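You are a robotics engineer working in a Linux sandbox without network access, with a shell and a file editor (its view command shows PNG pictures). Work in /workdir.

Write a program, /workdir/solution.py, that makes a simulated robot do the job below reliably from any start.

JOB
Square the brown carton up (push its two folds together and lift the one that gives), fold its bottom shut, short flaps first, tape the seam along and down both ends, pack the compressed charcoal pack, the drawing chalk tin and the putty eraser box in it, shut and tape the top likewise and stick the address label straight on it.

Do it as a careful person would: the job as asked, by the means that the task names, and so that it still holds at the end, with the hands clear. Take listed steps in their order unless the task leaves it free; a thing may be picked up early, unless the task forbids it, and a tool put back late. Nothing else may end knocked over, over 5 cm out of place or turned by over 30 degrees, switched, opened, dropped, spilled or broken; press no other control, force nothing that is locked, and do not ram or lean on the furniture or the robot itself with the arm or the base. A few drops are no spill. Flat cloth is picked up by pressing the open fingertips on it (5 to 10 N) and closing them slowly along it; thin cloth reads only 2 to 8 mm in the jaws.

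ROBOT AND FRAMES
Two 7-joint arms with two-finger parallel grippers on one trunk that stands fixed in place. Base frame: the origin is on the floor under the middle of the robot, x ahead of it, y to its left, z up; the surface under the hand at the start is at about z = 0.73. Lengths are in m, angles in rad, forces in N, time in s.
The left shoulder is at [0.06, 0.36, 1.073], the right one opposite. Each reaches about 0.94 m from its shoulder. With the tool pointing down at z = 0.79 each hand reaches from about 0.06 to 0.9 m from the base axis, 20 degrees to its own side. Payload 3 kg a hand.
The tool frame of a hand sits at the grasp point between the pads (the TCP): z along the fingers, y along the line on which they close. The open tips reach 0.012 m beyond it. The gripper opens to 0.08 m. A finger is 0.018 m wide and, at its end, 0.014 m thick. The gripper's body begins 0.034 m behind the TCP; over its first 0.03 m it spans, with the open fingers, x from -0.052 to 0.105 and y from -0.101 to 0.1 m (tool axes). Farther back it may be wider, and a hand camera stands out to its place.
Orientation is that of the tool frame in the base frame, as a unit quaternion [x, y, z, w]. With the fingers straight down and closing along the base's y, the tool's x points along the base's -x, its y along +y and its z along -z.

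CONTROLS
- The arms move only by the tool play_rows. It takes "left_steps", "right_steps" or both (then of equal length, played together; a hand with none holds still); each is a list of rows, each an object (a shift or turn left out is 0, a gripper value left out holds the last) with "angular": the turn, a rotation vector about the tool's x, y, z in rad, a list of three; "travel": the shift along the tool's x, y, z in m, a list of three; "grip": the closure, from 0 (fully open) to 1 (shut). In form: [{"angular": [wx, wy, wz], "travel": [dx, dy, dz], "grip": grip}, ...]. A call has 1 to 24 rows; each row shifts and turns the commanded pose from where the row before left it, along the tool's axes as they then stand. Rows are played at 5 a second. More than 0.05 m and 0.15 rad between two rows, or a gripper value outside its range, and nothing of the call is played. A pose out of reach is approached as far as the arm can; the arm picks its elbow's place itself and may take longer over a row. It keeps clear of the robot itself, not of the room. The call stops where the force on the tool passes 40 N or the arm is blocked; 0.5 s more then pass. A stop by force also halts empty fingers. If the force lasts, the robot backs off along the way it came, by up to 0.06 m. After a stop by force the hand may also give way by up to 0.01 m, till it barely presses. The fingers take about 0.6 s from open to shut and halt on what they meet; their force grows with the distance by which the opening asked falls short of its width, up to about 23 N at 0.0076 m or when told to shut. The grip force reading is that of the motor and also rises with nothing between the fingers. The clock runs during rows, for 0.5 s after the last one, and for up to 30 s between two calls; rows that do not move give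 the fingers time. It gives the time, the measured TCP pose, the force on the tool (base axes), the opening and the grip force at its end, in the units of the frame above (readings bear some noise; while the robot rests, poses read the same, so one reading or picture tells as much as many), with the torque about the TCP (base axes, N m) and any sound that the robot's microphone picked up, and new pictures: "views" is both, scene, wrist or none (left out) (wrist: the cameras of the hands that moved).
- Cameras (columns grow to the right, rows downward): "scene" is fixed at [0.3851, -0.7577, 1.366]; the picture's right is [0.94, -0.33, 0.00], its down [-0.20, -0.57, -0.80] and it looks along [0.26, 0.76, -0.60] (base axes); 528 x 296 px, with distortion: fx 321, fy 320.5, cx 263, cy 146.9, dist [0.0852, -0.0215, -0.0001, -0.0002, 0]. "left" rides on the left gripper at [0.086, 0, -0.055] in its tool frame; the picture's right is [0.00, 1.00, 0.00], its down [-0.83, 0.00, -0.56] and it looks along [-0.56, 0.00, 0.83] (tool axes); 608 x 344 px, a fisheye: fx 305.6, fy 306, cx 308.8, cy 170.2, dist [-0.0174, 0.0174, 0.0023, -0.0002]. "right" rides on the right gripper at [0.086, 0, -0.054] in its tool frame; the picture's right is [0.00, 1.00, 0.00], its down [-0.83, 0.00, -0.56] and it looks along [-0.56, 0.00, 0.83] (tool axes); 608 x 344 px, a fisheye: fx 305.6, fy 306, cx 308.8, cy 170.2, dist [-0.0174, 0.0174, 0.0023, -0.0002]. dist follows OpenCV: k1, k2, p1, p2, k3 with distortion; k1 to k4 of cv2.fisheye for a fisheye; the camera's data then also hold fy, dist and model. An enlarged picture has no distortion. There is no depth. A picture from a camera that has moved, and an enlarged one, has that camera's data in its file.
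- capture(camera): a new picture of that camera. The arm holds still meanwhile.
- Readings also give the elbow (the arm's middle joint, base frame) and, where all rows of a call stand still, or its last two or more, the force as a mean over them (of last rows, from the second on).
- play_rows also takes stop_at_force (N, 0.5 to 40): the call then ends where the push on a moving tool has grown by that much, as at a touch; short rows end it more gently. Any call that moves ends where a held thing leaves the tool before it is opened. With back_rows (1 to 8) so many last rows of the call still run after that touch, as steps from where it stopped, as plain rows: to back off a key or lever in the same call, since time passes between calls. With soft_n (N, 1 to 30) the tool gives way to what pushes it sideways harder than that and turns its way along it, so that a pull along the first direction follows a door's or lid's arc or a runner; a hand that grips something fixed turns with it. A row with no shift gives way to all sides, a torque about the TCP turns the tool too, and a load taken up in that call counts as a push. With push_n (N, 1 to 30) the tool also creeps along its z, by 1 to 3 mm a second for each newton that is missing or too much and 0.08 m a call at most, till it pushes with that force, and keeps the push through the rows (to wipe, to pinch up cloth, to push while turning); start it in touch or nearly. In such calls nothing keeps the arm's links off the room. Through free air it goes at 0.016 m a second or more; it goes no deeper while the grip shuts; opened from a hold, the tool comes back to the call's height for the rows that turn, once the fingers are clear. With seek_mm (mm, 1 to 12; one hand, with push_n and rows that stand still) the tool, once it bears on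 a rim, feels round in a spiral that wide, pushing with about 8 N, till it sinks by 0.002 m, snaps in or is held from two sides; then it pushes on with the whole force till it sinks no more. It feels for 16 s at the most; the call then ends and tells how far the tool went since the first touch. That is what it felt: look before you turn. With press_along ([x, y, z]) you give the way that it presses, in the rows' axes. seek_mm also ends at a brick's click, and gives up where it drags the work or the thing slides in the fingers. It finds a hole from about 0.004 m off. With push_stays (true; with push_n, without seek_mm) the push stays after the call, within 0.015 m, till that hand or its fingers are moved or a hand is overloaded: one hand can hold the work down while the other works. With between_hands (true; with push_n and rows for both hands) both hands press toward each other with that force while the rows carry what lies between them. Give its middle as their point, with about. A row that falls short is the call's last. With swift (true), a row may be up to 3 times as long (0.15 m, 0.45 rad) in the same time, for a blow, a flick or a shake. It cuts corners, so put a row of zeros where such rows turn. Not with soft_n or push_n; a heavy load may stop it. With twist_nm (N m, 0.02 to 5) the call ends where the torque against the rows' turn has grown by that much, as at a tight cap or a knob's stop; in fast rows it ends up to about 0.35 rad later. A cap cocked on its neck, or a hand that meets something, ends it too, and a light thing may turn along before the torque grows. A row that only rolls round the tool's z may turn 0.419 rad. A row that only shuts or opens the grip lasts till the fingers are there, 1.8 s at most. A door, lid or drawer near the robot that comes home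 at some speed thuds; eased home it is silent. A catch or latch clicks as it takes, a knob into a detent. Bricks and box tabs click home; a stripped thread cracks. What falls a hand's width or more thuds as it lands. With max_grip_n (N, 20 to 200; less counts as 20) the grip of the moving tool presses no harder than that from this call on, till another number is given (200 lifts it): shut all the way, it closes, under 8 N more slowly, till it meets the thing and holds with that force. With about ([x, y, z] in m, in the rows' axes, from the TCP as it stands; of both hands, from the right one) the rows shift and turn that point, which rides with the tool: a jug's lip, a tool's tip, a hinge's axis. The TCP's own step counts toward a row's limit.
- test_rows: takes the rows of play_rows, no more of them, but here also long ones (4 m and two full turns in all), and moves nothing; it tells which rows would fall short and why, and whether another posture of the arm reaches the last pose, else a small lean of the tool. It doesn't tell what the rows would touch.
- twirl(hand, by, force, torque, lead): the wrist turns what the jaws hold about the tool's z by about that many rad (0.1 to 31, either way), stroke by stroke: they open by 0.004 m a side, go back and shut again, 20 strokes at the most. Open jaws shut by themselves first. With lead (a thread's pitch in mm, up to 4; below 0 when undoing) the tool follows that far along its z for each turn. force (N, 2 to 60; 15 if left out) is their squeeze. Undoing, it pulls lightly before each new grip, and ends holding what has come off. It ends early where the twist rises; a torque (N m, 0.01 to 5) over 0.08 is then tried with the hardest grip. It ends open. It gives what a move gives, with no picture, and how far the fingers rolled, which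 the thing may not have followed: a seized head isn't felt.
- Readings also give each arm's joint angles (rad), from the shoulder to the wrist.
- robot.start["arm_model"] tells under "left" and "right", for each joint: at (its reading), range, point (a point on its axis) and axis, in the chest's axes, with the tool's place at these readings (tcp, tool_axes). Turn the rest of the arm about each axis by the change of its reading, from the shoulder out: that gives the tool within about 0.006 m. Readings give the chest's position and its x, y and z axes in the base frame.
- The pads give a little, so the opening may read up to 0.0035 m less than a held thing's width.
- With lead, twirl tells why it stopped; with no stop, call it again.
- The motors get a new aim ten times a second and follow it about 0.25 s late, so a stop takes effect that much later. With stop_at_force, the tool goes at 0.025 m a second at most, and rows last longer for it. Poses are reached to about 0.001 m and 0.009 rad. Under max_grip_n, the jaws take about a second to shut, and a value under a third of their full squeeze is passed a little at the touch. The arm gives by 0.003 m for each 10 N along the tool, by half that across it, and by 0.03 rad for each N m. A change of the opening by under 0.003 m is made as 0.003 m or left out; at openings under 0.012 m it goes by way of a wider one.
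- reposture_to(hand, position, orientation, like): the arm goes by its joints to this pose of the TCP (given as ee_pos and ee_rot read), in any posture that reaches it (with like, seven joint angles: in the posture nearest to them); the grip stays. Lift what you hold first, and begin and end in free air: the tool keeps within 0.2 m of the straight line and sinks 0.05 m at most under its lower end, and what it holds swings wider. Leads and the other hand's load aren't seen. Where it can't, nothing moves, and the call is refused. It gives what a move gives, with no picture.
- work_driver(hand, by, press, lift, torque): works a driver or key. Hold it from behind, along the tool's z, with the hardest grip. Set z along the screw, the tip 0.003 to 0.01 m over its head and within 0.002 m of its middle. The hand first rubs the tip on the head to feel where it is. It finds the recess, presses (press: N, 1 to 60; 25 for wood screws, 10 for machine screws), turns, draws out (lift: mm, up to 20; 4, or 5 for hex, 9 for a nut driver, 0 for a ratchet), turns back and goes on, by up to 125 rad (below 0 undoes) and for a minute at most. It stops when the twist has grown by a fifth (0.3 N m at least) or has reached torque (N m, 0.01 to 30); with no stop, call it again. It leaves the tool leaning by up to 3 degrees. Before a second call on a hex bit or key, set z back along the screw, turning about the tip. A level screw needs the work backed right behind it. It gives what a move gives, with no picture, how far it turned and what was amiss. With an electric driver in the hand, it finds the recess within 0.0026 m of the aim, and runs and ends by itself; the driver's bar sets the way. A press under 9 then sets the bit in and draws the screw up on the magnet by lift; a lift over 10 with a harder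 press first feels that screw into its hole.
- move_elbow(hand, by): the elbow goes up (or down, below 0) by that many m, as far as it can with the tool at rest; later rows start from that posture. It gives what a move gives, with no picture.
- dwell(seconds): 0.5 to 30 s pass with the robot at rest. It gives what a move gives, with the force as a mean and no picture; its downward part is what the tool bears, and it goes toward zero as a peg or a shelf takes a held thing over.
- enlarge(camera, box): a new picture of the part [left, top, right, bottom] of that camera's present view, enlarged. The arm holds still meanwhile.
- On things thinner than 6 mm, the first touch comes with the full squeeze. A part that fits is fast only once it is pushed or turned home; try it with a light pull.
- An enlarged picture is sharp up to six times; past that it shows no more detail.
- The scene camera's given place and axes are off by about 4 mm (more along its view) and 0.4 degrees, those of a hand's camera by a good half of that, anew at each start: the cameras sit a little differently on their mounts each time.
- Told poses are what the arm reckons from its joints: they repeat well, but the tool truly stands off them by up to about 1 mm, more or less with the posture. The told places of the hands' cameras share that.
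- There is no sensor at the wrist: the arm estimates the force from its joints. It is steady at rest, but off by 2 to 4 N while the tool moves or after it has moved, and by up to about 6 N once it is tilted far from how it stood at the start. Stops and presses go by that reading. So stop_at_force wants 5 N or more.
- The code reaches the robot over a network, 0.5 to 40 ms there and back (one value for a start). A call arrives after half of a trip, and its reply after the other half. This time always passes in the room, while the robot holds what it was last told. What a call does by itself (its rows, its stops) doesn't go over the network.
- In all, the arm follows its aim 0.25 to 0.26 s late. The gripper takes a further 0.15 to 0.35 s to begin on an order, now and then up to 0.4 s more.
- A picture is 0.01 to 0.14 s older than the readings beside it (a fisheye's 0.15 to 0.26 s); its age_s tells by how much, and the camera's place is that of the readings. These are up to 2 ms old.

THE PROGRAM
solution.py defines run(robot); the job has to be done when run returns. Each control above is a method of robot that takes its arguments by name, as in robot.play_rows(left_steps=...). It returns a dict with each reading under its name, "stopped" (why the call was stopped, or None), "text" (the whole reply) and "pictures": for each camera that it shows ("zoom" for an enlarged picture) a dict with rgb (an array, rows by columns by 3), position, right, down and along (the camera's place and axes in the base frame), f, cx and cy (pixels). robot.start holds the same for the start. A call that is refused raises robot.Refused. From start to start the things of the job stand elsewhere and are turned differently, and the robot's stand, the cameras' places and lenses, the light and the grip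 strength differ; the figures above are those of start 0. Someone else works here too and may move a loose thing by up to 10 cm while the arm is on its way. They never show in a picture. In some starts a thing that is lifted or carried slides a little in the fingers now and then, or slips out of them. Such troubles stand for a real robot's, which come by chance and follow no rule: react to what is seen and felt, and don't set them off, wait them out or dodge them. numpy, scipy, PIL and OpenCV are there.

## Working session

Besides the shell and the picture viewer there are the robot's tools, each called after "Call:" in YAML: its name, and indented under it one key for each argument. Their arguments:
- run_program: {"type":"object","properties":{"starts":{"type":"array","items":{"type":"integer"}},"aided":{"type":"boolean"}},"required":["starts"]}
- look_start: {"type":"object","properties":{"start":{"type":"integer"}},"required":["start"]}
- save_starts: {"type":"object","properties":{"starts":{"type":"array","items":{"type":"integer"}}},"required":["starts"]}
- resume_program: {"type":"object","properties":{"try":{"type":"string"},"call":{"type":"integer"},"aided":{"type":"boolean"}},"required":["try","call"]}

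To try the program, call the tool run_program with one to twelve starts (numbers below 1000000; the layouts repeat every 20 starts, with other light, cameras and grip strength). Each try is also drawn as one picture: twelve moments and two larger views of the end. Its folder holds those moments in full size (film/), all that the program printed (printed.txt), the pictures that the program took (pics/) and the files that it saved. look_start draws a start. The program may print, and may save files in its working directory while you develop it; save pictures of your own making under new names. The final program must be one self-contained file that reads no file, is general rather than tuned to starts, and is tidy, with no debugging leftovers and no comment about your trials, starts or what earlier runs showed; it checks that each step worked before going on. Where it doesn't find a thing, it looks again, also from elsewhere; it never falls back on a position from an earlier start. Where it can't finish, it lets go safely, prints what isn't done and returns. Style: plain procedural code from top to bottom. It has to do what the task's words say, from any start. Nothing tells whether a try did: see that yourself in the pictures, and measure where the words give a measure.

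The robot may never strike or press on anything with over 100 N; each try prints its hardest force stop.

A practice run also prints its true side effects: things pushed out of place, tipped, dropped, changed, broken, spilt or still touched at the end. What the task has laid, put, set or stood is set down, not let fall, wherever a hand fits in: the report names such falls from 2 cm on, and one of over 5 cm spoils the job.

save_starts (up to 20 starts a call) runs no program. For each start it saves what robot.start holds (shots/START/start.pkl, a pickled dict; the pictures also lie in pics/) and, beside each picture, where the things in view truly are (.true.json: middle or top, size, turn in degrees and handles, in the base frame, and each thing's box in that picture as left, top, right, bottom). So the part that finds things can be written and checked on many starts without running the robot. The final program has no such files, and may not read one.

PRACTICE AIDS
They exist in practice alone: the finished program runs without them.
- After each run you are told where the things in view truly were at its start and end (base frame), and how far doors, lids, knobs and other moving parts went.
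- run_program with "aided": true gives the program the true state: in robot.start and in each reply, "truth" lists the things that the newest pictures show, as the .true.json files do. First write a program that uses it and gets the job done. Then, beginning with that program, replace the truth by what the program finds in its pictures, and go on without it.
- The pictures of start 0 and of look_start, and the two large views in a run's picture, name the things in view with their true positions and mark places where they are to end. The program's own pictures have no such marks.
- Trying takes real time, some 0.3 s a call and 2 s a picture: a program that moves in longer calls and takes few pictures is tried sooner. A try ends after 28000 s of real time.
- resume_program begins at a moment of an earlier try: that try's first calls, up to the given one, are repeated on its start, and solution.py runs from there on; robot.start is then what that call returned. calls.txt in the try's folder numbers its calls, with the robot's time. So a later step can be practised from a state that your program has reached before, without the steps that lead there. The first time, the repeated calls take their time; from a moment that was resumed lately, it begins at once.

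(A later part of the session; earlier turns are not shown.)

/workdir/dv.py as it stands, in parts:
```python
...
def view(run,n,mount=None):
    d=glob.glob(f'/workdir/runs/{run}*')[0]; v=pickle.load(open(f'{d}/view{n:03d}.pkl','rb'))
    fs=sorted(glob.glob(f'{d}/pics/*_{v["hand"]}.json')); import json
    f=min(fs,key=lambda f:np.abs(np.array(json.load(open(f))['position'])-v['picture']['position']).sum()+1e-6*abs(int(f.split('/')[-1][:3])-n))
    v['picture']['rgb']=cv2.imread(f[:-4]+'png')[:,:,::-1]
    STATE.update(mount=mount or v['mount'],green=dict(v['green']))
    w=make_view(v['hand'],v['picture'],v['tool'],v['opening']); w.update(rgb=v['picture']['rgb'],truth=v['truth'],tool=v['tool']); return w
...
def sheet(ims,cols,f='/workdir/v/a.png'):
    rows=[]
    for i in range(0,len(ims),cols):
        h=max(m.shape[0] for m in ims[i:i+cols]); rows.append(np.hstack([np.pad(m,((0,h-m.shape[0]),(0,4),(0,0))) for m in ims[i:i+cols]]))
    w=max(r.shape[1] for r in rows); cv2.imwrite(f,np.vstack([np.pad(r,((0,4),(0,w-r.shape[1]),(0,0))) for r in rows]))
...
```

```bash
cd /workdir && ./lg 109_start108 425 470; grep -n "== 1[345]" -A14 runs/109_start108/dbg.txt | cut -c1-200 | head -70
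```

```text
425 t767 fold_short_flaps:1059| L[0.5067,-0.1048,0.7956] F[1.6,-2.1,3.5] o0.0663 R[0.6701,-0.2362,0.7948] F[-0.2,3.5,3.3] o0.0666 | bbf=90 btf=-48 fbf=90 lbf=90 ltf=122 lw=88 rbf=90 rtf=116 c[0.535,-0.233,0.777] y140 t90 | 
426 t768 fold_short_flaps:1059| L[0.5067,-0.1053,0.7949] F[2.6,-1.5,3.1] o0.0531 R[0.6694,-0.2361,0.7938] F[-0.3,3.4,2.9] o0.0522 | bbf=90 btf=-48 fbf=90 lbf=90 ltf=132 lw=88 rbf=90 rtf=122 c[0.535,-0.233,0.777] y140 t90 | 
427 t769 fold_short_flaps:1059| L[0.506,-0.1047,0.7946] F[0.5,-0.7,1.9] o0.0369 R[0.6689,-0.2364,0.7938] F[0.0,3.6,2.3] o0.0387 | bbf=90 btf=-48 fbf=90 lbf=90 ltf=139 lw=88 rbf=90 rtf=134 c[0.536,-0.234,0.777] y140 t90 | 
428 t771 fold_short_flaps:1059| L[0.5041,-0.1033,0.7926] F[0.5,0.4,1.9] o0.0243 R[0.6713,-0.2398,0.7932] F[2.2,0.9,-1.2] o0.0234 | bbf=90 fbf=90 ftf=-48 lbf=90 ltf=152 lw=88 rbf=90 rtf=151 c[0.537,-0.236,0.777] y140 t90 | stopped in row 1 (left hand)
429 t772 fold_short_flaps:1059| L[0.5058,-0.1027,0.7924] F[-2.3,2.5,0.8] o0.0237 R[0.6721,-0.2402,0.7947] F[5.0,-1.8,-1.6] o0.0234 | bbf=90 fbf=90 ftf=-48 lbf=90 ltf=151 lw=88 rbf=90 rtf=151 c[0.538,-0.236,0.778] y139 t90 | 
430 t781 dwel fold_short_flaps:1060| L[0.5058,-0.1027,0.7924] F[-2.2,2.2,0.9] o0.0237 R[0.672,-0.2401,0.7946] F[5.0,-1.7,-1.5] o0.0234 | bbf=90 fbf=90 ftf=-48 lbf=90 ltf=151 lw=88 rbf=90 rtf=151 c[0.538,-0.236,0.778] y139 t90 | 
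431 t782 fold_short_flaps:1062| L[0.5065,-0.1037,0.7937] F[0.9,-1.0,2.5] o0.0399 R[0.6714,-0.2387,0.7957] F[2.0,1.1,2.6] o0.0399 | bbf=90 fbf=90 ftf=-48 lbf=90 ltf=135 lw=88 rbf=90 rtf=138 c[0.538,-0.236,0.777] y139 t90 | 
432 t783 fold_short_flaps:1062| L[0.5061,-0.1037,0.7931] F[0.6,-0.7,1.4] o0.0603 R[0.6712,-0.2387,0.7951] F[2.4,1.0,1.4] o0.0600 | bbf=90 fbf=90 ftf=-48 lbf=90 ltf=124 lw=88 rbf=90 rtf=126 c[0.538,-0.236,0.777] y139 t90 | 
433 t784 fold_short_flaps:1062| L[0.5061,-0.1037,0.7934] F[0.1,0.1,1.4] o0.0801 R[0.6712,-0.2387,0.7953] F[2.5,0.9,0.8] o0.0801 | bbf=90 fbf=90 ftf=-48 lbf=90 ltf=114 lw=88 rbf=90 rtf=116 c[0.538,-0.236,0.777] y139 t90 | 
434 t786 fold_short_flaps:1063| L[0.4973,-0.0964,0.8379] F[-0.1,-0.7,-1.5] o0.0801 R[0.6799,-0.246,0.8396] F[2.5,1.4,-0.7] o0.0798 | bbf=90 fbf=90 ftf=-48 lbf=90 ltf=92 lw=88 rbf=90 rtf=90 c[0.538,-0.236,0.777] y139 t90 | 
435 t788 straighten:466| L[0.4985,-0.0962,1.0596] F[0.6,0.3,-0.8] o0.0801 | bbf=90 btf=-48 fbf=90 ftf=-48 lbf=90 ltf=92 lw=88 rbf=90 rtf=90 c[0.538,-0.236,0.777] y139 t90 | 
436 t791 repo straighten:469| L[0.4369,-0.0202,1.098] F[0.5,-0.8,-0.6] o0.0801 | bbf=90 btf=-48 fbf=90 ftf=-48 lbf=90 ltf=92 lw=88 rbf=90 rtf=90 c[0.538,-0.236,0.777] y139 t90 | 
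437 t794 travel:486| L[0.4387,-0.0204,1.0984] F[-1.5,-0.1,0.3] o0.0801 R[0.4381,-0.3221,1.0983] F[0.5,0.2,0.6] o0.0798 | btf=-48 fbf=90 ftf=-48 ltf=92 lw=88 rbf=90 rtf=90 c[0.538,-0.236,0.777] y139 t90 | 
440 t796 repo straighten:469| L[0.4376,-0.0211,1.0973] F[-1.1,0.3,0.8] o0.0801 | btf=-48 fbf=90 ftf=-48 ltf=92 lw=88 rbf=90 rtf=90 c[0.538,-0.236,0.777] y139 t90 | 
441 t798 travel:486| L[0.4377,-0.0212,1.0983] F[-1.2,0.6,0.7] o0.0801 R[0.4369,-0.323,1.0982] F[0.3,0.7,0.7] o0.0798 | btf=-48 fbf=90 ftf=-48 ltf=92 lw=88 rbf=90 rtf=90 c[0.538,-0.236,0.777] y139 t90 | 
444 t800 repo straighten:469| L[0.4803,0.1601,1.0999] F[-0.7,-1.0,0.0] o0.0801 | btf=-48 fbf=90 ftf=-48 lbf=90 ltf=92 lw=88 rbf=90 rtf=90 c[0.538,-0.236,0.777] y139 t90 | 
445 t804 travel:486| L[0.4801,0.1601,1.1] F[0.0,-0.5,0.3] o0.0480 R[0.4805,-0.3005,0.9002] F[3.7,0.3,0.7] o0.0480 | bbf=90 fbf=90 ftf=-48 lbf=90 ltf=92 lw=88 rbf=90 rtf=90 c[0.538,-0.236,0.777] y139 t90 | 
446 t806 carry:1038| R[0.5042,-0.2696,0.8648] F[1.5,-0.8,2.1] o0.0480 | bbf=90 fbf=90 ftf=-48 lbf=90 ltf=92 lw=88 rbf=90 rtf=90 c[0.538,-0.236,0.777] y139 t90 | 
447 t807 set_jaws:415| R[0.5053,-0.2693,0.8663] F[2.7,0.4,4.6] o0.0030 | bbf=90 fbf=90 ftf=-48 lbf=90 ltf=92 lw=88 rbf=90 rtf=90 c[0.538,-0.236,0.777] y139 t90 | 
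448 t810 carry:1040| R[0.6193,-0.3593,0.8662] F[2.1,2.0,5.3] o0.0033 | bbf=90 fbf=90 ftf=-48 lbf=90 ltf=92 lw=88 rbf=90 rtf=90 c[0.622,-0.312,0.777] y-179 t90 | 
449 t812 set_jaws:415| R[0.6192,-0.3591,0.8664] F[3.3,2.9,0.0] o0.0402 | bbf=90 fbf=90 ftf=-48 lbf=90 ltf=92 lw=88 rbf=90 rtf=90 c[0.622,-0.312,0.777] y-180 t90 | 
450 t813 release_flap:1006| R[0.6202,-0.3959,0.899] F[5.4,3.1,-1.0] o0.0402 | bbf=90 fbf=90 ftf=-48 lbf=90 ltf=92 lw=88 rbf=90 rtf=90 c[0.622,-0.312,0.777] y-180 t90 | 
451 t816 travel:486| L[0.4685,-0.0785,1.0976] F[-0.9,-0.7,0.5] o0.0480 R[0.4698,-0.3806,1.0973] F[1.6,-0.4,0.1] o0.0402 | bbf=90 btf=-48 fbf=90 ftf=-48 ltf=92 rbf=90 rtf=90 c[0.622,-0.312,0.777] y-180 t90 | 
454 t821 travel:486| L[0.6184,-0.0416,0.8494] F[-0.8,-0.5,-1.1] o0.0720 R[0.6198,-0.4205,0.8493] F[3.6,2.0,0.1] o0.0723 | bbf=90 btf=-48 fbf=90 ftf=-48 ltf=92 lw=88 rtf=90 c[0.622,-0.312,0.777] y-180 t90 | 
455 t827 fold_long_flaps:1078| L[0.6184,-0.1968,0.8459] F[0.6,4.6,4.8] o0.0720 R[0.62,-0.2659,0.8461] F[3.3,-2.7,5.0] o0.0723 | bbf=90 btf=83 fbf=90 ftf=84 lbf=90 ltf=92 lw=88 rbf=90 rtf=90 c[0.623,-0.313,0.777] y-180 t90 | 
456 t828 fold_long_flaps:1078| L[0.6186,-0.1992,0.8437] F[-1.1,1.4,3.2] o0.0720 R[0.6197,-0.264,0.8426] F[2.7,1.4,4.4] o0.0723 | bbf=90 btf=86 fbf=90 ftf=88 lbf=90 ltf=92 rbf=90 rtf=90 c[0.623,-0.313,0.777] y-180 t90 | ,the hardest at 40 N stopped in
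457 t829 let_go:1542| L[0.6191,-0.1811,0.8754] F[-0.9,0.4,-2.4] o0.0720 R[0.6202,-0.2818,0.8754] F[3.3,2.5,0.6] o0.0723 | bbf=90 btf=46 fbf=90 ftf=46 lbf=90 ltf=92 lw=88 rtf=90 c[0.623,-0.313,0.777] y-180 t90 | ,the hardest at 40 N
458 t830 straighten:466| L[0.6185,-0.1813,1.0571] F[-0.9,0.2,-1.9] o0.0720 | btf=44 fbf=90 ftf=46 lbf=90 ltf=92 lw=88 rbf=90 rtf=90 c[0.623,-0.313,0.777] y-180 t90 | ,the hardest at 40 N
459 t833 repo straighten:469| L[0.4794,0.1598,1.1001] F[-0.3,-0.7,0.6] o0.0720 | btf=44 fbf=90 ftf=46 lbf=90 ltf=92 lw=88 rbf=90 rtf=90 c[0.623,-0.313,0.777] y-180 t90 | ,the hardest at 40 N
460 t838 travel:486| L[0.4798,0.1598,1.0997] F[-0.8,-1.2,0.5] o0.0720 R[0.48,-0.5805,1.0983] F[-0.8,0.7,0.9] o0.0723 | btf=44 ftf=45 c[0.623,-0.313,0.777] y-180 t90 | ,the hardest at 40 N
461 t840 repo straighten:469| R[0.4801,-0.5804,1.0981] F[-0.2,-0.3,1.6] o0.0723 | btf=44 ftf=45 c[0.623,-0.313,0.777] y-180 t90 | ,the hardest at 40 N
462 t843 travel:486| L[0.4677,-0.0797,1.0982] F[-0.4,1.5,-0.2] o0.0720 R[0.4671,-0.3828,1.0983] F[0.8,-0.2,-0.4] o0.0723 | bbf=90 btf=44 fbf=90 ftf=45 ltf=92 rbf=90 rtf=90 c[0.623,-0.313,0.777] y-180 t90 | ,the hardest at 40 N
465 t846 travel:486| L[0.5136,-0.006,1.1336] F[0.0,-1.0,-0.7] o0.0720 R[0.5143,-0.456,1.1329] F[1.4,0.3,1.0] o0.0723 | btf=44 ftf=45 ltf=92 rtf=90 c[0.623,-0.313,0.777] y-180 t90 | ,the hardest at 40 N
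468 t850 travel:486| L[0.5077,-0.0731,1.0764] F[-0.3,0.0,-0.3] o0.0720 R[0.5074,-0.3896,1.0768] F[0.0,-0.1,0.3] o0.0723 | bbf=90 btf=44 fbf=90 ftf=45 ltf=92 rbf=90 rtf=90 c[0.623,-0.313,0.777] y-180 t90 | ,the hardest at 40 N
114:== 13 fold the top's short flaps  #404 t725
115-  fit 408 brown upri q0.93 (0.559 -0.235 0.1) [ 93 -48 -48   0   6] err -1.4 -1.3 0.1 bbf=90 btf=-49 fbf=90 ftf=-50 lw=88 rbf=90
116-  fit 419 brown upri q0.95 (0.589 -0.171 -39.4) [ 92 -48 -47   0   0] err -0.8 -0.2 -0.4 btf=-48 fbf=90 ftf=-48 lw=88 rbf=90
117-   #428 fold_short_flaps:1059 stopped in row 1 (left hand): the held thing left the tool; the commanded pose is now the measured one
118-  fit 438 brown upri q0.93 (0.589 -0.172 -40.6) [ 92 -48 -47 102  88] err -0.4 -0.1 0.4 btf=-48 fbf=90 ftf=-48 ltf=92 lw=88 rbf=90 rtf=90
119:== 14 fold the top's long flaps  #439 t794
120-  fit 442 brown upri q0.95 (0.589 -0.172 -40.5) [ 92 -48 -47 101  88] err -0.5 -0.3 0.5 btf=-48 fbf=90 ftf=-48 ltf=92 lw=88 rbf=90 rtf=90
121-  fit 452 brown upri q1.00 (0.618 -0.231 0.4) [ 92 -48 -47 101  88] err 0.4 -0.6 0.4 bbf=90 btf=-48 fbf=90 ftf=-48 ltf=92 rbf=90 rtf=90
122-   #456 fold_long_flaps:1078 stops so far: 1, the hardest at 40 N stopped in row 1 (right hand): the force on the tool passed its limit at 40 N (the readings are from after the stop); the c
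123-Trouble: stopped in row 1 (right hand): the force on the tool passed its limit at 40 N (the readings are from after the stop); the commanded pose is now the measured one
124-   #457 let_go:1542 stops so far: 1, the hardest at 40 N
125-   #458 straighten:466 stops so far: 1, the hardest at 40 N
126-   #459 straighten:469 stops so far: 1, the hardest at 40 N
127-   #460 travel:486 stops so far: 1, the hardest at 40 N
128-   #461 straighten:469 stops so far: 1, the hardest at 40 N
129-   #462 travel:486 stops so far: 1, the hardest at 40 N
130-  fit 463 brown upri q0.47 (0.618 -0.233 0.1) [ 93 -29 -28 122  88] err -0.6 -1.1 0.1 bbf=90 btf=44 fbf=90 ftf=45 ltf=92 rbf=90 rtf=90
131-  fit 463 brown upri q0.47 (0.618 -0.233 0.1) [ 93 -29 -28 122  88] err -0.6 -1.1 0.1 bbf=90 btf=44 fbf=90 ftf=45 ltf=92 rbf=90 rtf=90
132-   #465 travel:486 stops so far: 1, the hardest at 40 N
133-  fit 466 brown upri q0.49 (0.619 -0.232 -0.3) [ 93 -40 -37 101  88] err -0.3 -0.3 -0.3 btf=44 ftf=45 ltf=92 rtf=90
```

```bash
cd /workdir && cat > t30.py <<'E'
from dv import *
import sys
ims=[]
for n in map(int,sys.argv[2:]):
    v=view(sys.argv[1],n); im=np.ascontiguousarray(v['rgb'][:,:,::-1]); ims.append(cv2.resize(im[20:300,110:510],None,fx=1.8,fy=1.8,interpolation=cv2.INTER_CUBIC))
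sheet(ims,2)
E
python3 t30.py 109_start108 452 453 463 464
```

```text
(no output)
```

View /workdir/v/a.png

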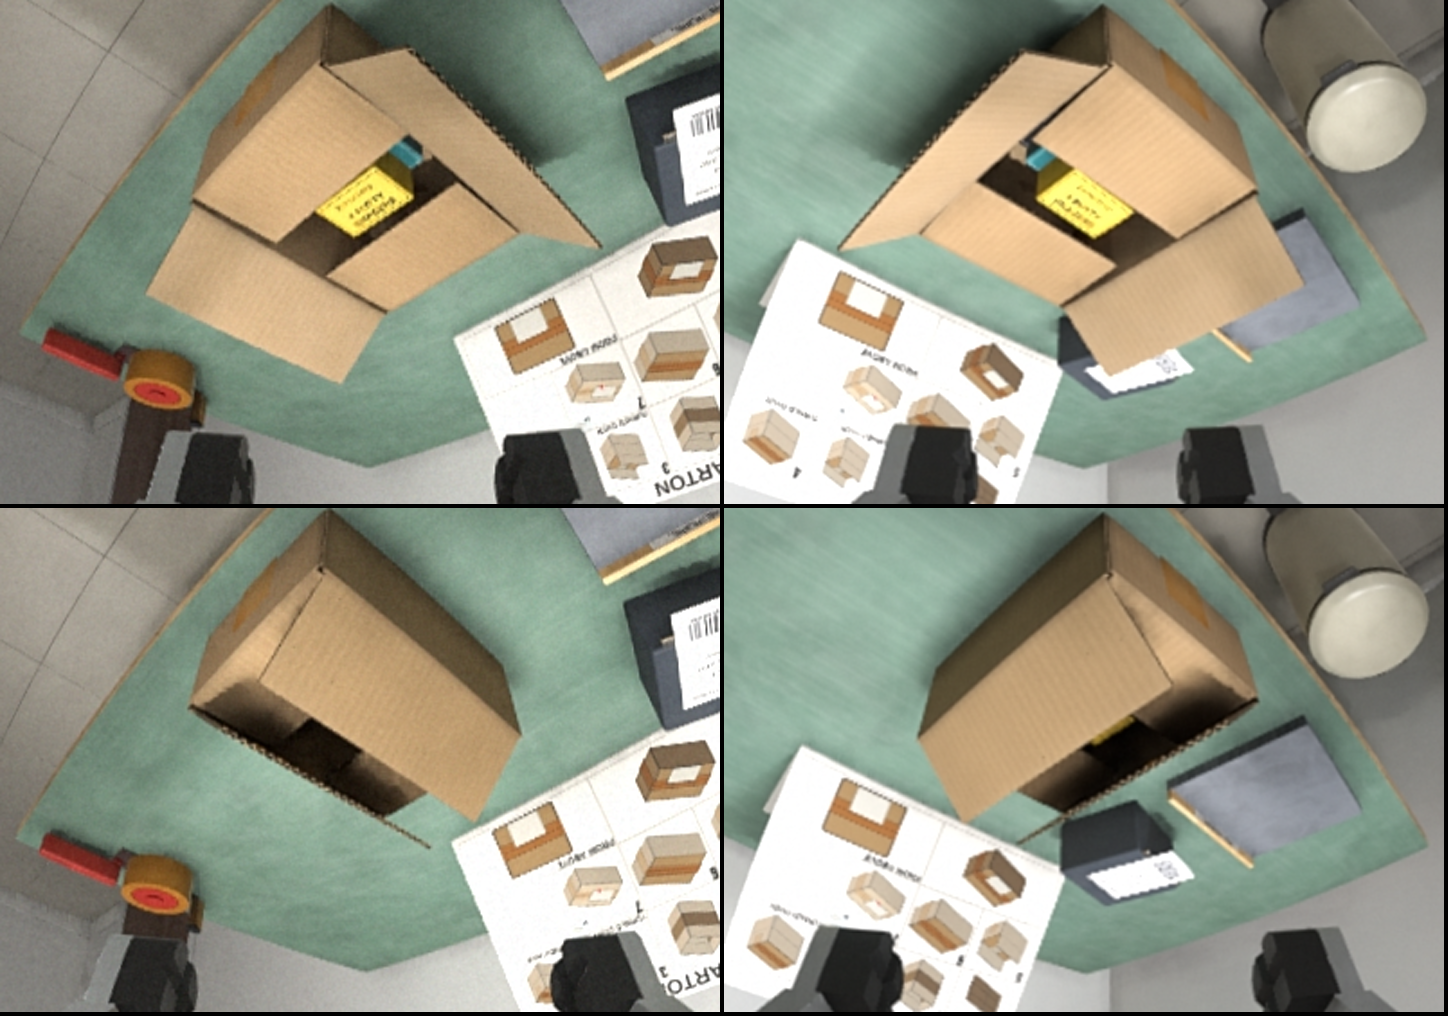

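```bash
cd /workdir && for d in runs/109_* runs/10[3-8]_*; do echo $d; grep "dwel fold_long" $d/log.txt | sed 's/E\[[^]]*\]//g; s/<[a-z<][^|]*//; s/, /,/g; s/  */ /g' | cut -c1-230; done; grep -h "passed its limit" runs/0[6-9]*/log.txt runs/1*/log.txt | sed 's/E\[[^]]*\]//g; s/, /,/g; s/  */ /g' | cut -c1-130
```

```text
runs/109_start105
121 t226 dwel fold_long_flaps:1079| L[0.6233,-0.1403,0.9193] F[-0.6,1.6,4.7] o0.0719 R[0.6234,-0.2042,0.9188] F[-0.3,-5.4,9.3] o0.0722 | bbf=90 fbf=90 lbf=90 lw=88 rbf=90 c[0.618,-0.255,0.856] y0 t90 | 
356 t646 dwel fold_long_flaps:1079| L[0.6216,-0.142,0.8397] F[-0.9,0.7,3.4] o0.0719 R[0.6204,-0.2049,0.8396] F[-2.7,-6.8,12.6] o0.0722 | bbf=90 btf=90 fbf=90 ftf=90 lbf=90 ltf=90 lw=88 rbf=90 rtf=90 c[0.622,-0.254,0.777] y179 t90 
runs/109_start106
122 t231 dwel fold_long_flaps:1079| L[0.6222,-0.1887,0.9189] F[1.4,0.9,5.8] o0.0718 R[0.6221,-0.2538,0.9182] F[0.6,-5.0,4.7] o0.0720 | bbf=89 fbf=90 lbf=90 lw=88 rbf=91 c[0.62,-0.303,0.856] y0 t90 | 
361 t649 dwel fold_long_flaps:1079| L[0.6193,-0.1886,0.8388] F[2.2,0.7,5.0] o0.0718 R[0.6198,-0.2508,0.8393] F[1.7,-4.3,6.5] o0.0720 | bbf=90 btf=90 fbf=90 ftf=90 lbf=90 ltf=91 lw=88 rtf=90 c[0.624,-0.301,0.777] y-180 t90 | 
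runs/109_start108
119 t224 dwel fold_long_flaps:1079| L[0.6231,-0.1977,0.9193] F[-0.7,3.7,4.4] o0.0717 R[0.6223,-0.2625,0.92] F[2.7,-1.3,6.1] o0.0720 | bbf=90 fbf=90 lbf=91 lw=88 rbf=91 c[0.62,-0.312,0.856] y0 t90 | 
runs/109_start109
119 t228 dwel fold_long_flaps:1079| L[0.6246,-0.1369,0.9193] F[1.0,4.8,6.2] o0.0714 R[0.6248,-0.2033,0.9194] F[-1.2,-4.7,8.9] o0.0722 | bbf=88 fbf=90 lbf=90 lw=88 rbf=90 c[0.621,-0.251,0.856] y0 t90 | 
348 t637 dwel fold_long_flaps:1079| L[0.6198,-0.14,0.8402] F[0.8,2.8,6.0] o0.0718 R[0.6196,-0.2048,0.8403] F[1.3,-4.7,11.1] o0.0722 | bbf=90 btf=89 fbf=90 ftf=90 lbf=90 ltf=90 rbf=90 rtf=90 c[0.624,-0.254,0.777] y-180 t90 | 
runs/109_start110
121 t225 dwel fold_long_flaps:1079| L[0.6248,-0.1729,0.9193] F[-0.4,4.4,4.5] o0.0717 R[0.624,-0.2374,0.9187] F[-0.2,0.7,6.0] o0.0721 | bbf=90 fbf=90 lbf=90 lw=88 rbf=92 c[0.621,-0.287,0.856] y0 t90 | 
349 t621 dwel fold_long_flaps:1079| L[0.6212,-0.1727,0.8393] F[-2.6,4.3,5.0] o0.0714 R[0.6209,-0.2371,0.8389] F[2.8,-0.5,8.1] o0.0721 | bbf=90 btf=90 fbf=90 ftf=90 lbf=90 ltf=91 lw=88 rtf=91 c[0.623,-0.288,0.777] y180 t90 | 
runs/109_start111
119 t224 dwel fold_long_flaps:1079| L[0.624,-0.2009,0.9189] F[3.7,2.8,5.5] o0.0719 R[0.6239,-0.2664,0.9181] F[0.4,-2.8,9.2] o0.0722 | bbf=90 fbf=90 lbf=90 lw=88 rbf=90 c[0.624,-0.316,0.856] y0 t90 | 
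407 t782 dwel fold_long_flaps:1079| L[0.6211,-0.2033,0.8396] F[2.8,4.4,6.4] o0.0719 R[0.6208,-0.2678,0.8388] F[1.2,-2.9,8.6] o0.0721 | bbf=90 btf=90 fbf=90 ftf=90 lbf=90 ltf=90 lw=88 rtf=91 c[0.626,-0.317,0.777] y180 t90 | 
runs/103_start101
121 t226 dwel fold_long_flaps:1076| L[0.6231,-0.1406,0.9199] F[-0.2,0.9,5.2] o0.0720 R[0.6218,-0.2052,0.9186] F[-1.2,-3.5,5.3] o0.0720 | bbf=89 fbf=90 lbf=91 lw=88 rbf=90 c[0.618,-0.254,0.856] y0 t90 | 
runs/103_start103
120 t222 dwel fold_long_flaps:1076| L[0.624,-0.1838,0.9189] F[-0.1,3.3,7.0] o0.0719 R[0.6223,-0.247,0.9194] F[0.0,-1.3,6.5] o0.0721 | bbf=90 fbf=90 lbf=90 lw=89 rbf=90 c[0.621,-0.298,0.856] y-1 t90 | 
runs/103_start104
122 t225 dwel fold_long_flaps:1076| L[0.6238,-0.1376,0.9192] F[0.4,3.0,7.2] o0.0719 R[0.6242,-0.2019,0.9191] F[-0.7,-4.7,6.0] o0.0722 | bbf=90 fbf=90 lbf=90 lw=88 rbf=92 c[0.62,-0.251,0.856] y0 t90 | 
runs/103_start36
118 t217 dwel fold_long_flaps:1076| L[0.624,-0.1917,0.9193] F[-0.9,4.1,5.7] o0.0715 R[0.6241,-0.2579,0.9191] F[-0.7,-3.3,6.6] o0.0723 | bbf=90 fbf=90 lbf=90 lw=88 rbf=90 c[0.62,-0.306,0.856] y0 t90 | 
runs/103_start72
124 t235 dwel fold_long_flaps:1076| L[0.6224,-0.1933,0.9186] F[2.9,3.1,7.3] o0.0714 R[0.6223,-0.258,0.9189] F[0.9,-3.9,2.4] o0.0721 | bbf=89 fbf=90 lbf=90 lw=89 rbf=90 c[0.621,-0.307,0.856] y0 t90 | 
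runs/103_start75
117 t218 dwel fold_long_flaps:1076| L[0.6233,-0.1939,0.9198] F[0.2,4.5,3.1] o0.0718 R[0.6225,-0.258,0.9196] F[0.2,-5.4,7.9] o0.0722 | bbf=89 fbf=90 lbf=90 lw=88 rbf=90 c[0.62,-0.307,0.856] y0 t90 | 
runs/104_start105
121 t224 dwel fold_long_flaps:1078| L[0.6236,-0.1408,0.9198] F[-2.4,0.9,4.5] o0.0717 R[0.6244,-0.2039,0.9195] F[-2.2,-3.8,7.4] o0.0722 | bbf=89 fbf=90 lbf=91 lw=88 rbf=91 c[0.619,-0.255,0.856] y0 t90 | 
349 t649 dwel fold_long_flaps:1078| L[0.6216,-0.1416,0.8395] F[-1.3,2.8,5.4] o0.0719 R[0.6206,-0.204,0.8398] F[-1.6,-5.3,8.6] o0.0722 | bbf=90 btf=90 fbf=90 ftf=90 lbf=90 ltf=91 lw=88 rbf=90 rtf=90 c[0.622,-0.253,0.777] y179 t90 |
runs/104_start106
122 t232 dwel fold_long_flaps:1078| L[0.6221,-0.1897,0.9191] F[2.2,1.0,5.7] o0.0718 R[0.622,-0.2554,0.9181] F[-0.6,-4.8,6.7] o0.0720 | bbf=89 fbf=90 lbf=90 lw=88 rbf=91 c[0.62,-0.304,0.856] y0 t90 | 
runs/104_start107
122 t236 dwel fold_long_flaps:1078| L[0.6253,-0.1875,0.9193] F[-1.1,3.7,6.5] o0.0714 R[0.6251,-0.253,0.9188] F[-4.6,-3.4,2.8] o0.0723 | bbf=90 fbf=90 lbf=90 lw=88 rbf=90 c[0.619,-0.301,0.856] y0 t90 | 
runs/104_start36
118 t217 dwel fold_long_flaps:1078| L[0.6263,-0.1896,0.9194] F[-0.3,4.1,4.9] o0.0715 R[0.6261,-0.2555,0.9191] F[-1.6,-4.6,4.0] o0.0723 | bbf=89 fbf=90 lbf=92 lw=89 rbf=90 c[0.624,-0.303,0.856] y0 t90 | 
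390 t707 dwel fold_long_flaps:1078| L[0.624,-0.1941,0.8397] F[0.6,2.3,6.6] o0.0718 R[0.6226,-0.2574,0.8402] F[-2.5,-4.6,7.1] o0.0723 | bbf=90 btf=90 fbf=90 ftf=90 lbf=90 ltf=90 lw=89 rbf=90 rtf=90 c[0.623,-0.308,0.777] y180 t90 | 
runs/104_start72
124 t234 dwel fold_long_flaps:1078| L[0.6231,-0.1932,0.9182] F[1.0,3.6,7.3] o0.0717 R[0.6237,-0.257,0.9187] F[-0.2,-3.3,4.6] o0.0721 | bbf=90 fbf=90 lbf=90 lw=88 rbf=90 c[0.623,-0.307,0.856] y1 t90 | 
348 t639 dwel fold_long_flaps:1078| L[0.6202,-0.1944,0.8394] F[0.9,3.0,6.2] o0.0717 R[0.6194,-0.2576,0.8394] F[-0.8,-3.9,3.9] o0.0721 | bbf=90 btf=90 fbf=90 ftf=90 lbf=90 ltf=90 rbf=90 rtf=90 c[0.622,-0.306,0.777] y180 t90 | 
runs/104_start75
118 t219 dwel fold_long_flaps:1078| L[0.6257,-0.1942,0.9191] F[0.7,3.3,3.7] o0.0718 R[0.6251,-0.2584,0.9192] F[-2.1,-6.6,7.0] o0.0722 | bbf=90 fbf=90 lbf=90 lw=88 rbf=90 c[0.622,-0.308,0.856] y0 t90 | 
335 t613 dwel fold_long_flaps:1078| L[0.6213,-0.1935,0.8397] F[1.3,4.3,4.6] o0.0718 R[0.6205,-0.2575,0.8401] F[-3.6,-4.7,10.2] o0.0722 | bbf=90 btf=90 fbf=90 ftf=90 lbf=90 ltf=90 lw=88 rtf=90 c[0.625,-0.306,0.777] y179 t90 | 
runs/105_start107
runs/106_start107
runs/107_start107
353 t657 dwel fold_long_flaps:1078| L[0.6229,-0.1893,0.8394] F[-1.9,5.8,7.3] o0.0714 R[0.6218,-0.2534,0.8394] F[-3.4,-5.0,2.8] o0.0720 | bbf=90 btf=90 fbf=90 ftf=90 lbf=90 ltf=90 lw=88 rbf=90 rtf=90 c[0.623,-0.303,0.777] y180 t90 
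runs/108_start106
136 t259 play roll:1202<experiment:1227 | R[0.3874,-0.1674,1.0052] F[-1.2,2.1,-0.2] o0.0232 | bbf=90 fbf=90 lbf=90 lw=90 rbf=90 c[
93 t180 play fold_long_flaps:888<<module>:74 | L[0.6676,-0.0985,0.9646] F[-1.0,5.4,3.3] o0.0720 R[0.6609,-0.2448,0.9648] F[-0.6,-4
101 t198 play fold_long_flaps:888<<module>:74 | L[0.67,-0.0991,0.9632] F[3.3,5.7,2.4] o0.0720 R[0.6597,-0.2516,0.9641] F[-1.0,-4.0
52 t90 play square_up:782<<module>:74 | L[0.6218,-0.1026,0.7431] F[0.2,1.4,-0.5] o0.0501 R[0.6232,-0.3845,0.9192] F[0.0,-1.8,0.0] 
226 t419 play take_goods:1086<pack:1102 | L[0.5298,0.0349,0.863] F[0.8,0.3,3.1] o0.0656 | bbf=90 btf=-49 fbf=90 ftf=-50 rbf=90 rtf
233 t429 play take_goods:1086<pack:1102 | L[0.5325,0.0331,0.8613] F[0.5,1.6,3.1] o0.0656 | bbf=90 btf=-49 fbf=90 ftf=-50 rbf=90 rt
225 t428 play take_goods:1086<pack:1102 | L[0.5723,0.0214,0.8588] F[0.7,-0.9,2.0] o0.0654 | bbf=90 btf=-48 fbf=90 lbf=90 rbf=90 c[
232 t438 play take_goods:1086<pack:1102 | L[0.5715,0.0208,0.8574] F[0.2,-0.8,1.1] o0.0654 | bbf=90 btf=-48 fbf=90 lbf=90 rbf=90 c[
213 t386 play take_goods:1300<pack:1320 | L[0.5716,0.2223,0.784] F[-1.1,-0.6,2.4] o0.0046 | bbf=90 btf=-49 ftf=-48 lbf=90 lw=88 rb
176 t323 play turn_over:1230<<module>:74 | L[0.6237,-0.1008,0.8699] F[-11.8,11.6,21.7] o0.0676 R[0.6258,-0.3411,0.8683] F[1.0,-2.2
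182 t340 play turn_over:1230<<module>:74 | L[0.6229,-0.1024,0.8695] F[0.6,0.8,0.7] o0.0676 R[0.6258,-0.341,0.8687] F[0.1,-2.0,-1.3
360 t655 play let_go:1428<<module>:74 | R[0.7901,-0.3406,1.0424] F[2.5,-4.6,-0.4] o0.0244 | bbf=90 btf=87 fbf=90 ftf=86 lbf=90 ltf
415 t768 play stick_label:1461<<module>:74 | L[0.6232,-0.1702,0.8573] F[-2.6,2.6,5.4] o0.0003 | bbf=90 btf=90 fbf=90 ftf=90 lbf=90
298 t550 play slide_gun:1105<ready_gun:1143 | R[0.6078,-0.5821,0.7969] F[-0.5,0.5,0.7] o0.0499 | bbf=90 fbf=90 ftf=2 lbf=90 lw=88 
456 t828 play fold_long_flaps:1078<<module>:74 | L[0.6186,-0.1992,0.8437] F[-1.1,1.4,3.2] o0.0720 R[0.6197,-0.264,0.8426] F[2.7,1.
```

```bash
cd /workdir && for s in 105 108 111; do echo "--- $s"; grep -n "Trouble" -B1 runs/109_start$s/dbg.txt | cut -c1-200; done; ./lg 109_start108 134 146; ./lg 109_start111 134 146; grep -h "q0\.[0-7]" runs/109_*/dbg.txt | grep -E "upri|stan" | cut -c1-150 | head -20; tail -qn1 runs/109_*/dbg.txt
```

```text
--- 105
99-   #383 run_gun:1215 stopped in row 11 (right hand): the held thing left the tool; the commanded pose is now the measured one
100:Trouble: the tape gun slipped out of the jaws
--- 108
31-   #141 run_gun:1215 stopped in row 4 (right hand): the held thing left the tool; the commanded pose is now the measured one
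32:Trouble: the tape gun slipped out of the jaws
--
37-   #167 roll:1169 stopped in row 5 (right hand): the held thing left the tool; the commanded pose is now the measured one
38:Trouble: the tape gun slipped out of the jaws
--
93-   #345 travel:486 stopped in row 1 (left hand): the held thing left the tool; the commanded pose is now the measured one
94:Trouble: the chalk tin slipped out of the jaws
--
122-   #456 fold_long_flaps:1078 stops so far: 1, the hardest at 40 N stopped in row 1 (right hand): the force on the tool passed its limit at 40 N (the readings are from after the stop); the c
123:Trouble: stopped in row 1 (right hand): the force on the tool passed its limit at 40 N (the readings are from after the stop); the commanded pose is now the measured one
--
137-  fit 469 brown upri q0.45 (0.618 -0.231 0.6) [ 92 -38 -32 101  88] err -0.7 0.7 0.6 bbf=90 btf=44 fbf=90 ftf=45 ltf=92 rbf=90 rtf=90
138:Trouble: the carton is not seen as it should be
--
150-  fit 481 brown upri q0.44 (0.618 -0.231 0.7) [ 92 -38 -30 101  88] err -0.7 0.9 0.7 bbf=90 btf=44 fbf=90 ftf=45 ltf=92 rbf=90 rtf=90
151:Trouble: the carton is not seen as it should be
--
163-  fit 493 brown upri q0.42 (0.618 -0.231 0.6) [ 92 -33 -30 101  88] err -0.6 0.8 0.6 bbf=90 btf=44 fbf=90 ftf=45 ltf=92 rbf=90 rtf=90
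164:Trouble: the carton is not seen as it should be
--- 111
31-   #141 run_gun:1215 stopped in row 16 (right hand): the held thing left the tool; the commanded pose is now the measured one
32:Trouble: the tape gun slipped out of the jaws
--
109-   #226 run_gun:1237 stopped in row 6 (right hand): the held thing left the tool; the commanded pose is now the measured one
110:Trouble: the tape gun slipped out of the jaws
135 t248 take_gun:857| R[0.6279,-0.7732,0.8129] F[-0.7,-0.3,-0.3] o0.0561 | bbf=90 fbf=89 lbf=91 lw=88 rbf=91 c[0.619,-0.312,0.856] y0 t90 | 
136 t251 take_gun:858| R[0.6278,-0.7725,0.7571] F[0.0,0.0,0.6] o0.0561 | bbf=90 fbf=89 lbf=91 lw=88 rbf=91 c[0.619,-0.312,0.856] y0 t90 | 
137 t252 set_jaws:415| R[0.6279,-0.7727,0.758] F[0.7,0.8,0.8] o0.0219 | bbf=90 fbf=89 lbf=91 lw=88 rbf=91 c[0.619,-0.312,0.856] y0 t90 | 
139 t253 take_gun:861| R[0.6277,-0.7721,0.7825] F[1.1,0.7,-4.9] o0.0219 | bbf=90 fbf=90 lbf=91 lw=88 rbf=91 c[0.619,-0.313,0.856] y0 t90 | 
140 t256 run_gun:1214| R[0.6239,-0.526,0.7831] F[-0.1,0.7,-3.8] o0.0219 | bbf=90 fbf=90 lbf=91 lw=88 rbf=91 c[0.619,-0.312,0.856] y0 t90 | 
141 t258 run_gun:1215| R[0.6232,-0.5265,0.8489] F[-0.5,-0.4,-1.3] o0.0000 | bbf=85 fbf=85 lbf=91 lw=88 rbf=91 c[0.619,-0.313,0.856] y0 t90 | stopped in row 4 (right hand): the held thing left the tool
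142 t259 set_jaws:415| R[0.6232,-0.5253,0.8488] F[-0.5,-0.4,-1.3] o0.0000 | bbf=85 fbf=85 lbf=91 lw=88 rbf=91 c[0.619,-0.313,0.856] y0 t90 | 
143 t260 let_go:1542| L[0.5511,-0.231,0.9657] F[-0.8,1.4,-0.3] o0.0639 R[0.6237,-0.5245,0.8884] F[0.1,-0.3,-1.0] o0.0000 | bbf=53 fbf=53 lbf=91 lw=88 rbf=91 c[0.617,-0.313,0.856] y0 t90 | 
144 t261 straighten:466| L[0.5512,-0.2304,1.065] F[-0.4,1.2,-0.4] o0.0639 | bbf=53 fbf=53 lbf=91 lw=88 rbf=91 c[0.617,-0.313,0.856] y0 t90 | 
145 t264 repo straighten:469| L[0.4796,0.1601,1.1] F[0.3,-0.4,0.3] o0.0639 | bbf=53 fbf=53 lbf=91 lw=88 rbf=91 c[0.617,-0.313,0.856] y0 t90 | 
146 t265 straighten:466| R[0.6228,-0.5253,1.0592] F[0.2,-0.6,-1.3] o0.0000 | bbf=53 fbf=53 lbf=91 lw=88 rbf=91 c[0.617,-0.313,0.856] y0 t90 | 
135 t250 take_gun:857| R[0.5868,-0.7742,0.813] F[1.3,2.3,4.0] o0.0562 | bbf=90 fbf=90 lbf=90 lw=88 rbf=90 c[0.624,-0.316,0.856] y0 t90 | 
136 t253 take_gun:858| R[0.5868,-0.7741,0.7581] F[-0.1,0.7,1.2] o0.0562 | bbf=90 fbf=90 lbf=90 lw=88 rbf=90 c[0.624,-0.316,0.856] y0 t90 | 
137 t254 set_jaws:415| R[0.5865,-0.7737,0.7583] F[-1.0,0.2,1.0] o0.0218 | bbf=90 fbf=90 lbf=90 lw=88 rbf=90 c[0.624,-0.316,0.856] y0 t90 | 
139 t255 take_gun:861| R[0.5864,-0.7735,0.7821] F[0.9,0.3,-2.8] o0.0218 | bbf=90 fbf=90 lbf=90 lw=88 rbf=90 c[0.624,-0.316,0.856] y0 t90 | 
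140 t257 run_gun:1214| R[0.6269,-0.5266,0.7858] F[1.0,0.6,2.1] o0.0235 | bbf=90 fbf=90 lbf=90 lw=88 rbf=90 c[0.624,-0.316,0.856] y0 t90 | 
141 t261 run_gun:1215| R[0.7111,-0.4723,0.9984] F[2.3,0.1,1.6] o0.0000 | bbf=85 fbf=85 lbf=90 lw=88 rbf=90 c[0.631,-0.309,0.856] y5 t90 | stopped in row 16 (right hand): the held thing left the tool
142 t262 set_jaws:415| R[0.711,-0.4722,0.9982] F[2.1,0.1,1.8] o0.0000 | bbf=85 fbf=85 lbf=90 lw=88 rbf=90 c[0.631,-0.309,0.856] y5 t90 | 
143 t263 let_go:1542| L[0.5531,-0.2338,0.9645] F[0.9,2.3,1.6] o0.0640 R[0.7065,-0.4928,1.0204] F[1.8,2.4,1.6] o0.0000 | bbf=53 fbf=53 lbf=90 lw=88 rbf=89 c[0.628,-0.31,0.856] y5 t90 | 
144 t264 straighten:466| L[0.5534,-0.2343,1.0648] F[0.8,1.9,0.7] o0.0640 | bbf=53 fbf=53 lbf=90 lw=88 rbf=89 c[0.628,-0.31,0.856] y5 t90 | 
145 t266 repo straighten:469| L[0.48,0.1605,1.0998] F[0.7,0.9,1.5] o0.0640 | bbf=53 fbf=53 lbf=90 lw=88 rbf=89 c[0.628,-0.31,0.856] y5 t90 | 
146 t270 travel:486| L[0.4802,0.16,1.1] F[0.8,0.9,1.0] o0.0640 R[0.4805,-0.5802,1.1001] F[-1.3,0.6,2.2] o0.0000 | bbf=53 fbf=53 lbf=90 lw=88 c[0.628,-0.31,0.856] y5 t90 | 
  fit 63 brown stan q0.24 (0.675 -0.244 -95.0) [  95    0 -137    0    0] err 44.6 -4.6 -5.0 lw=92
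  fit 63 brown stan q0.48 (0.588 -0.243 -90.3) [ 90  24  -1 -17   0] err -42.1 -3.8 -0.3 lw=92
  fit 64 brown stan q0.24 (0.668 -0.306 -94.7) [ 95  15 -37   0 -12] err 40.9 -3.0 -5.7 lw=92
  fit 64 brown stan q0.41 (0.583 -0.307 -89.5) [ 91  25  -2 -11 -27] err -43.5 -3.9 -0.5 lw=92
  fit 61 brown stan q0.26 (0.674 -0.302 -96.8) [ 97  14 -47   4   0] err 38.7 -3.0 -6.8 lw=92
  fit 61 brown stan q0.48 (0.592 -0.302 -89.9) [91  9  4 -6 -4] err -42.7 -3.1 0.1 lw=92
  fit 463 brown upri q0.47 (0.618 -0.233 0.1) [ 93 -29 -28 122  88] err -0.6 -1.1 0.1 bbf=90 btf=44 fbf=90 ftf=45 ltf=92 rbf=90 rtf=90
  fit 463 brown upri q0.47 (0.618 -0.233 0.1) [ 93 -29 -28 122  88] err -0.6 -1.1 0.1 bbf=90 btf=44 fbf=90 ftf=45 ltf=92 rbf=90 rtf=90
  fit 466 brown upri q0.49 (0.619 -0.232 -0.3) [ 93 -40 -37 101  88] err -0.3 -0.3 -0.3 btf=44 ftf=45 ltf=92 rtf=90
  fit 466 brown upri q0.49 (0.619 -0.232 -0.3) [ 93 -40 -37 101  88] err -0.3 -0.3 -0.3 btf=44 ftf=45 ltf=92 rtf=90
  fit 469 brown upri q0.45 (0.618 -0.231 0.6) [ 92 -38 -32 101  88] err -0.7 0.7 0.6 bbf=90 btf=44 fbf=90 ftf=45 ltf=92 rbf=90 rtf=90
  fit 469 brown upri q0.45 (0.618 -0.231 0.6) [ 92 -38 -32 101  88] err -0.7 0.7 0.6 bbf=90 btf=44 fbf=90 ftf=45 ltf=92 rbf=90 rtf=90
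  fit 475 brown upri q0.48 (0.618 -0.233 0.4) [ 93 -29 -28 119  88] err -0.5 -1.3 0.4 bbf=90 btf=44 fbf=90 ftf=45 ltf=92 rbf=90 rtf=90
  fit 475 brown upri q0.48 (0.618 -0.233 0.4) [ 93 -29 -28 119  88] err -0.5 -1.3 0.4 bbf=90 btf=44 fbf=90 ftf=45 ltf=92 rbf=90 rtf=90
  fit 478 brown upri q0.49 (0.619 -0.232 -0.4) [ 93 -45 -46 101  88] err -0.5 -0.4 -0.4 btf=44 ftf=45 ltf=92 rtf=90
  fit 478 brown upri q0.49 (0.619 -0.232 -0.4) [ 93 -45 -46 101  88] err -0.5 -0.4 -0.4 btf=44 ftf=45 ltf=92 rtf=90
  fit 481 brown upri q0.44 (0.618 -0.231 0.7) [ 92 -38 -30 101  88] err -0.7 0.9 0.7 bbf=90 btf=44 fbf=90 ftf=45 ltf=92 rbf=90 rtf=90
  fit 481 brown upri q0.44 (0.618 -0.231 0.7) [ 92 -38 -30 101  88] err -0.7 0.9 0.7 bbf=90 btf=44 fbf=90 ftf=45 ltf=92 rbf=90 rtf=90
  fit 487 brown upri q0.45 (0.618 -0.232 0.1) [ 93 -29 -29 112  88] err -0.6 -0.3 0.1 bbf=90 btf=44 fbf=90 ftf=45 ltf=92 rbf=90 rtf=90
  fit 487 brown upri q0.45 (0.618 -0.232 0.1) [ 93 -29 -29 112  88] err -0.6 -0.3 0.1 bbf=90 btf=44 fbf=90 ftf=45 ltf=92 rbf=90 rtf=90
end #511 t943 cpu 40
end #466 t838 cpu 24
end #497 t896 cpu 42
end #457 t832 cpu 23
end #457 t808 cpu 24
end #533 t1034 cpu 69
```

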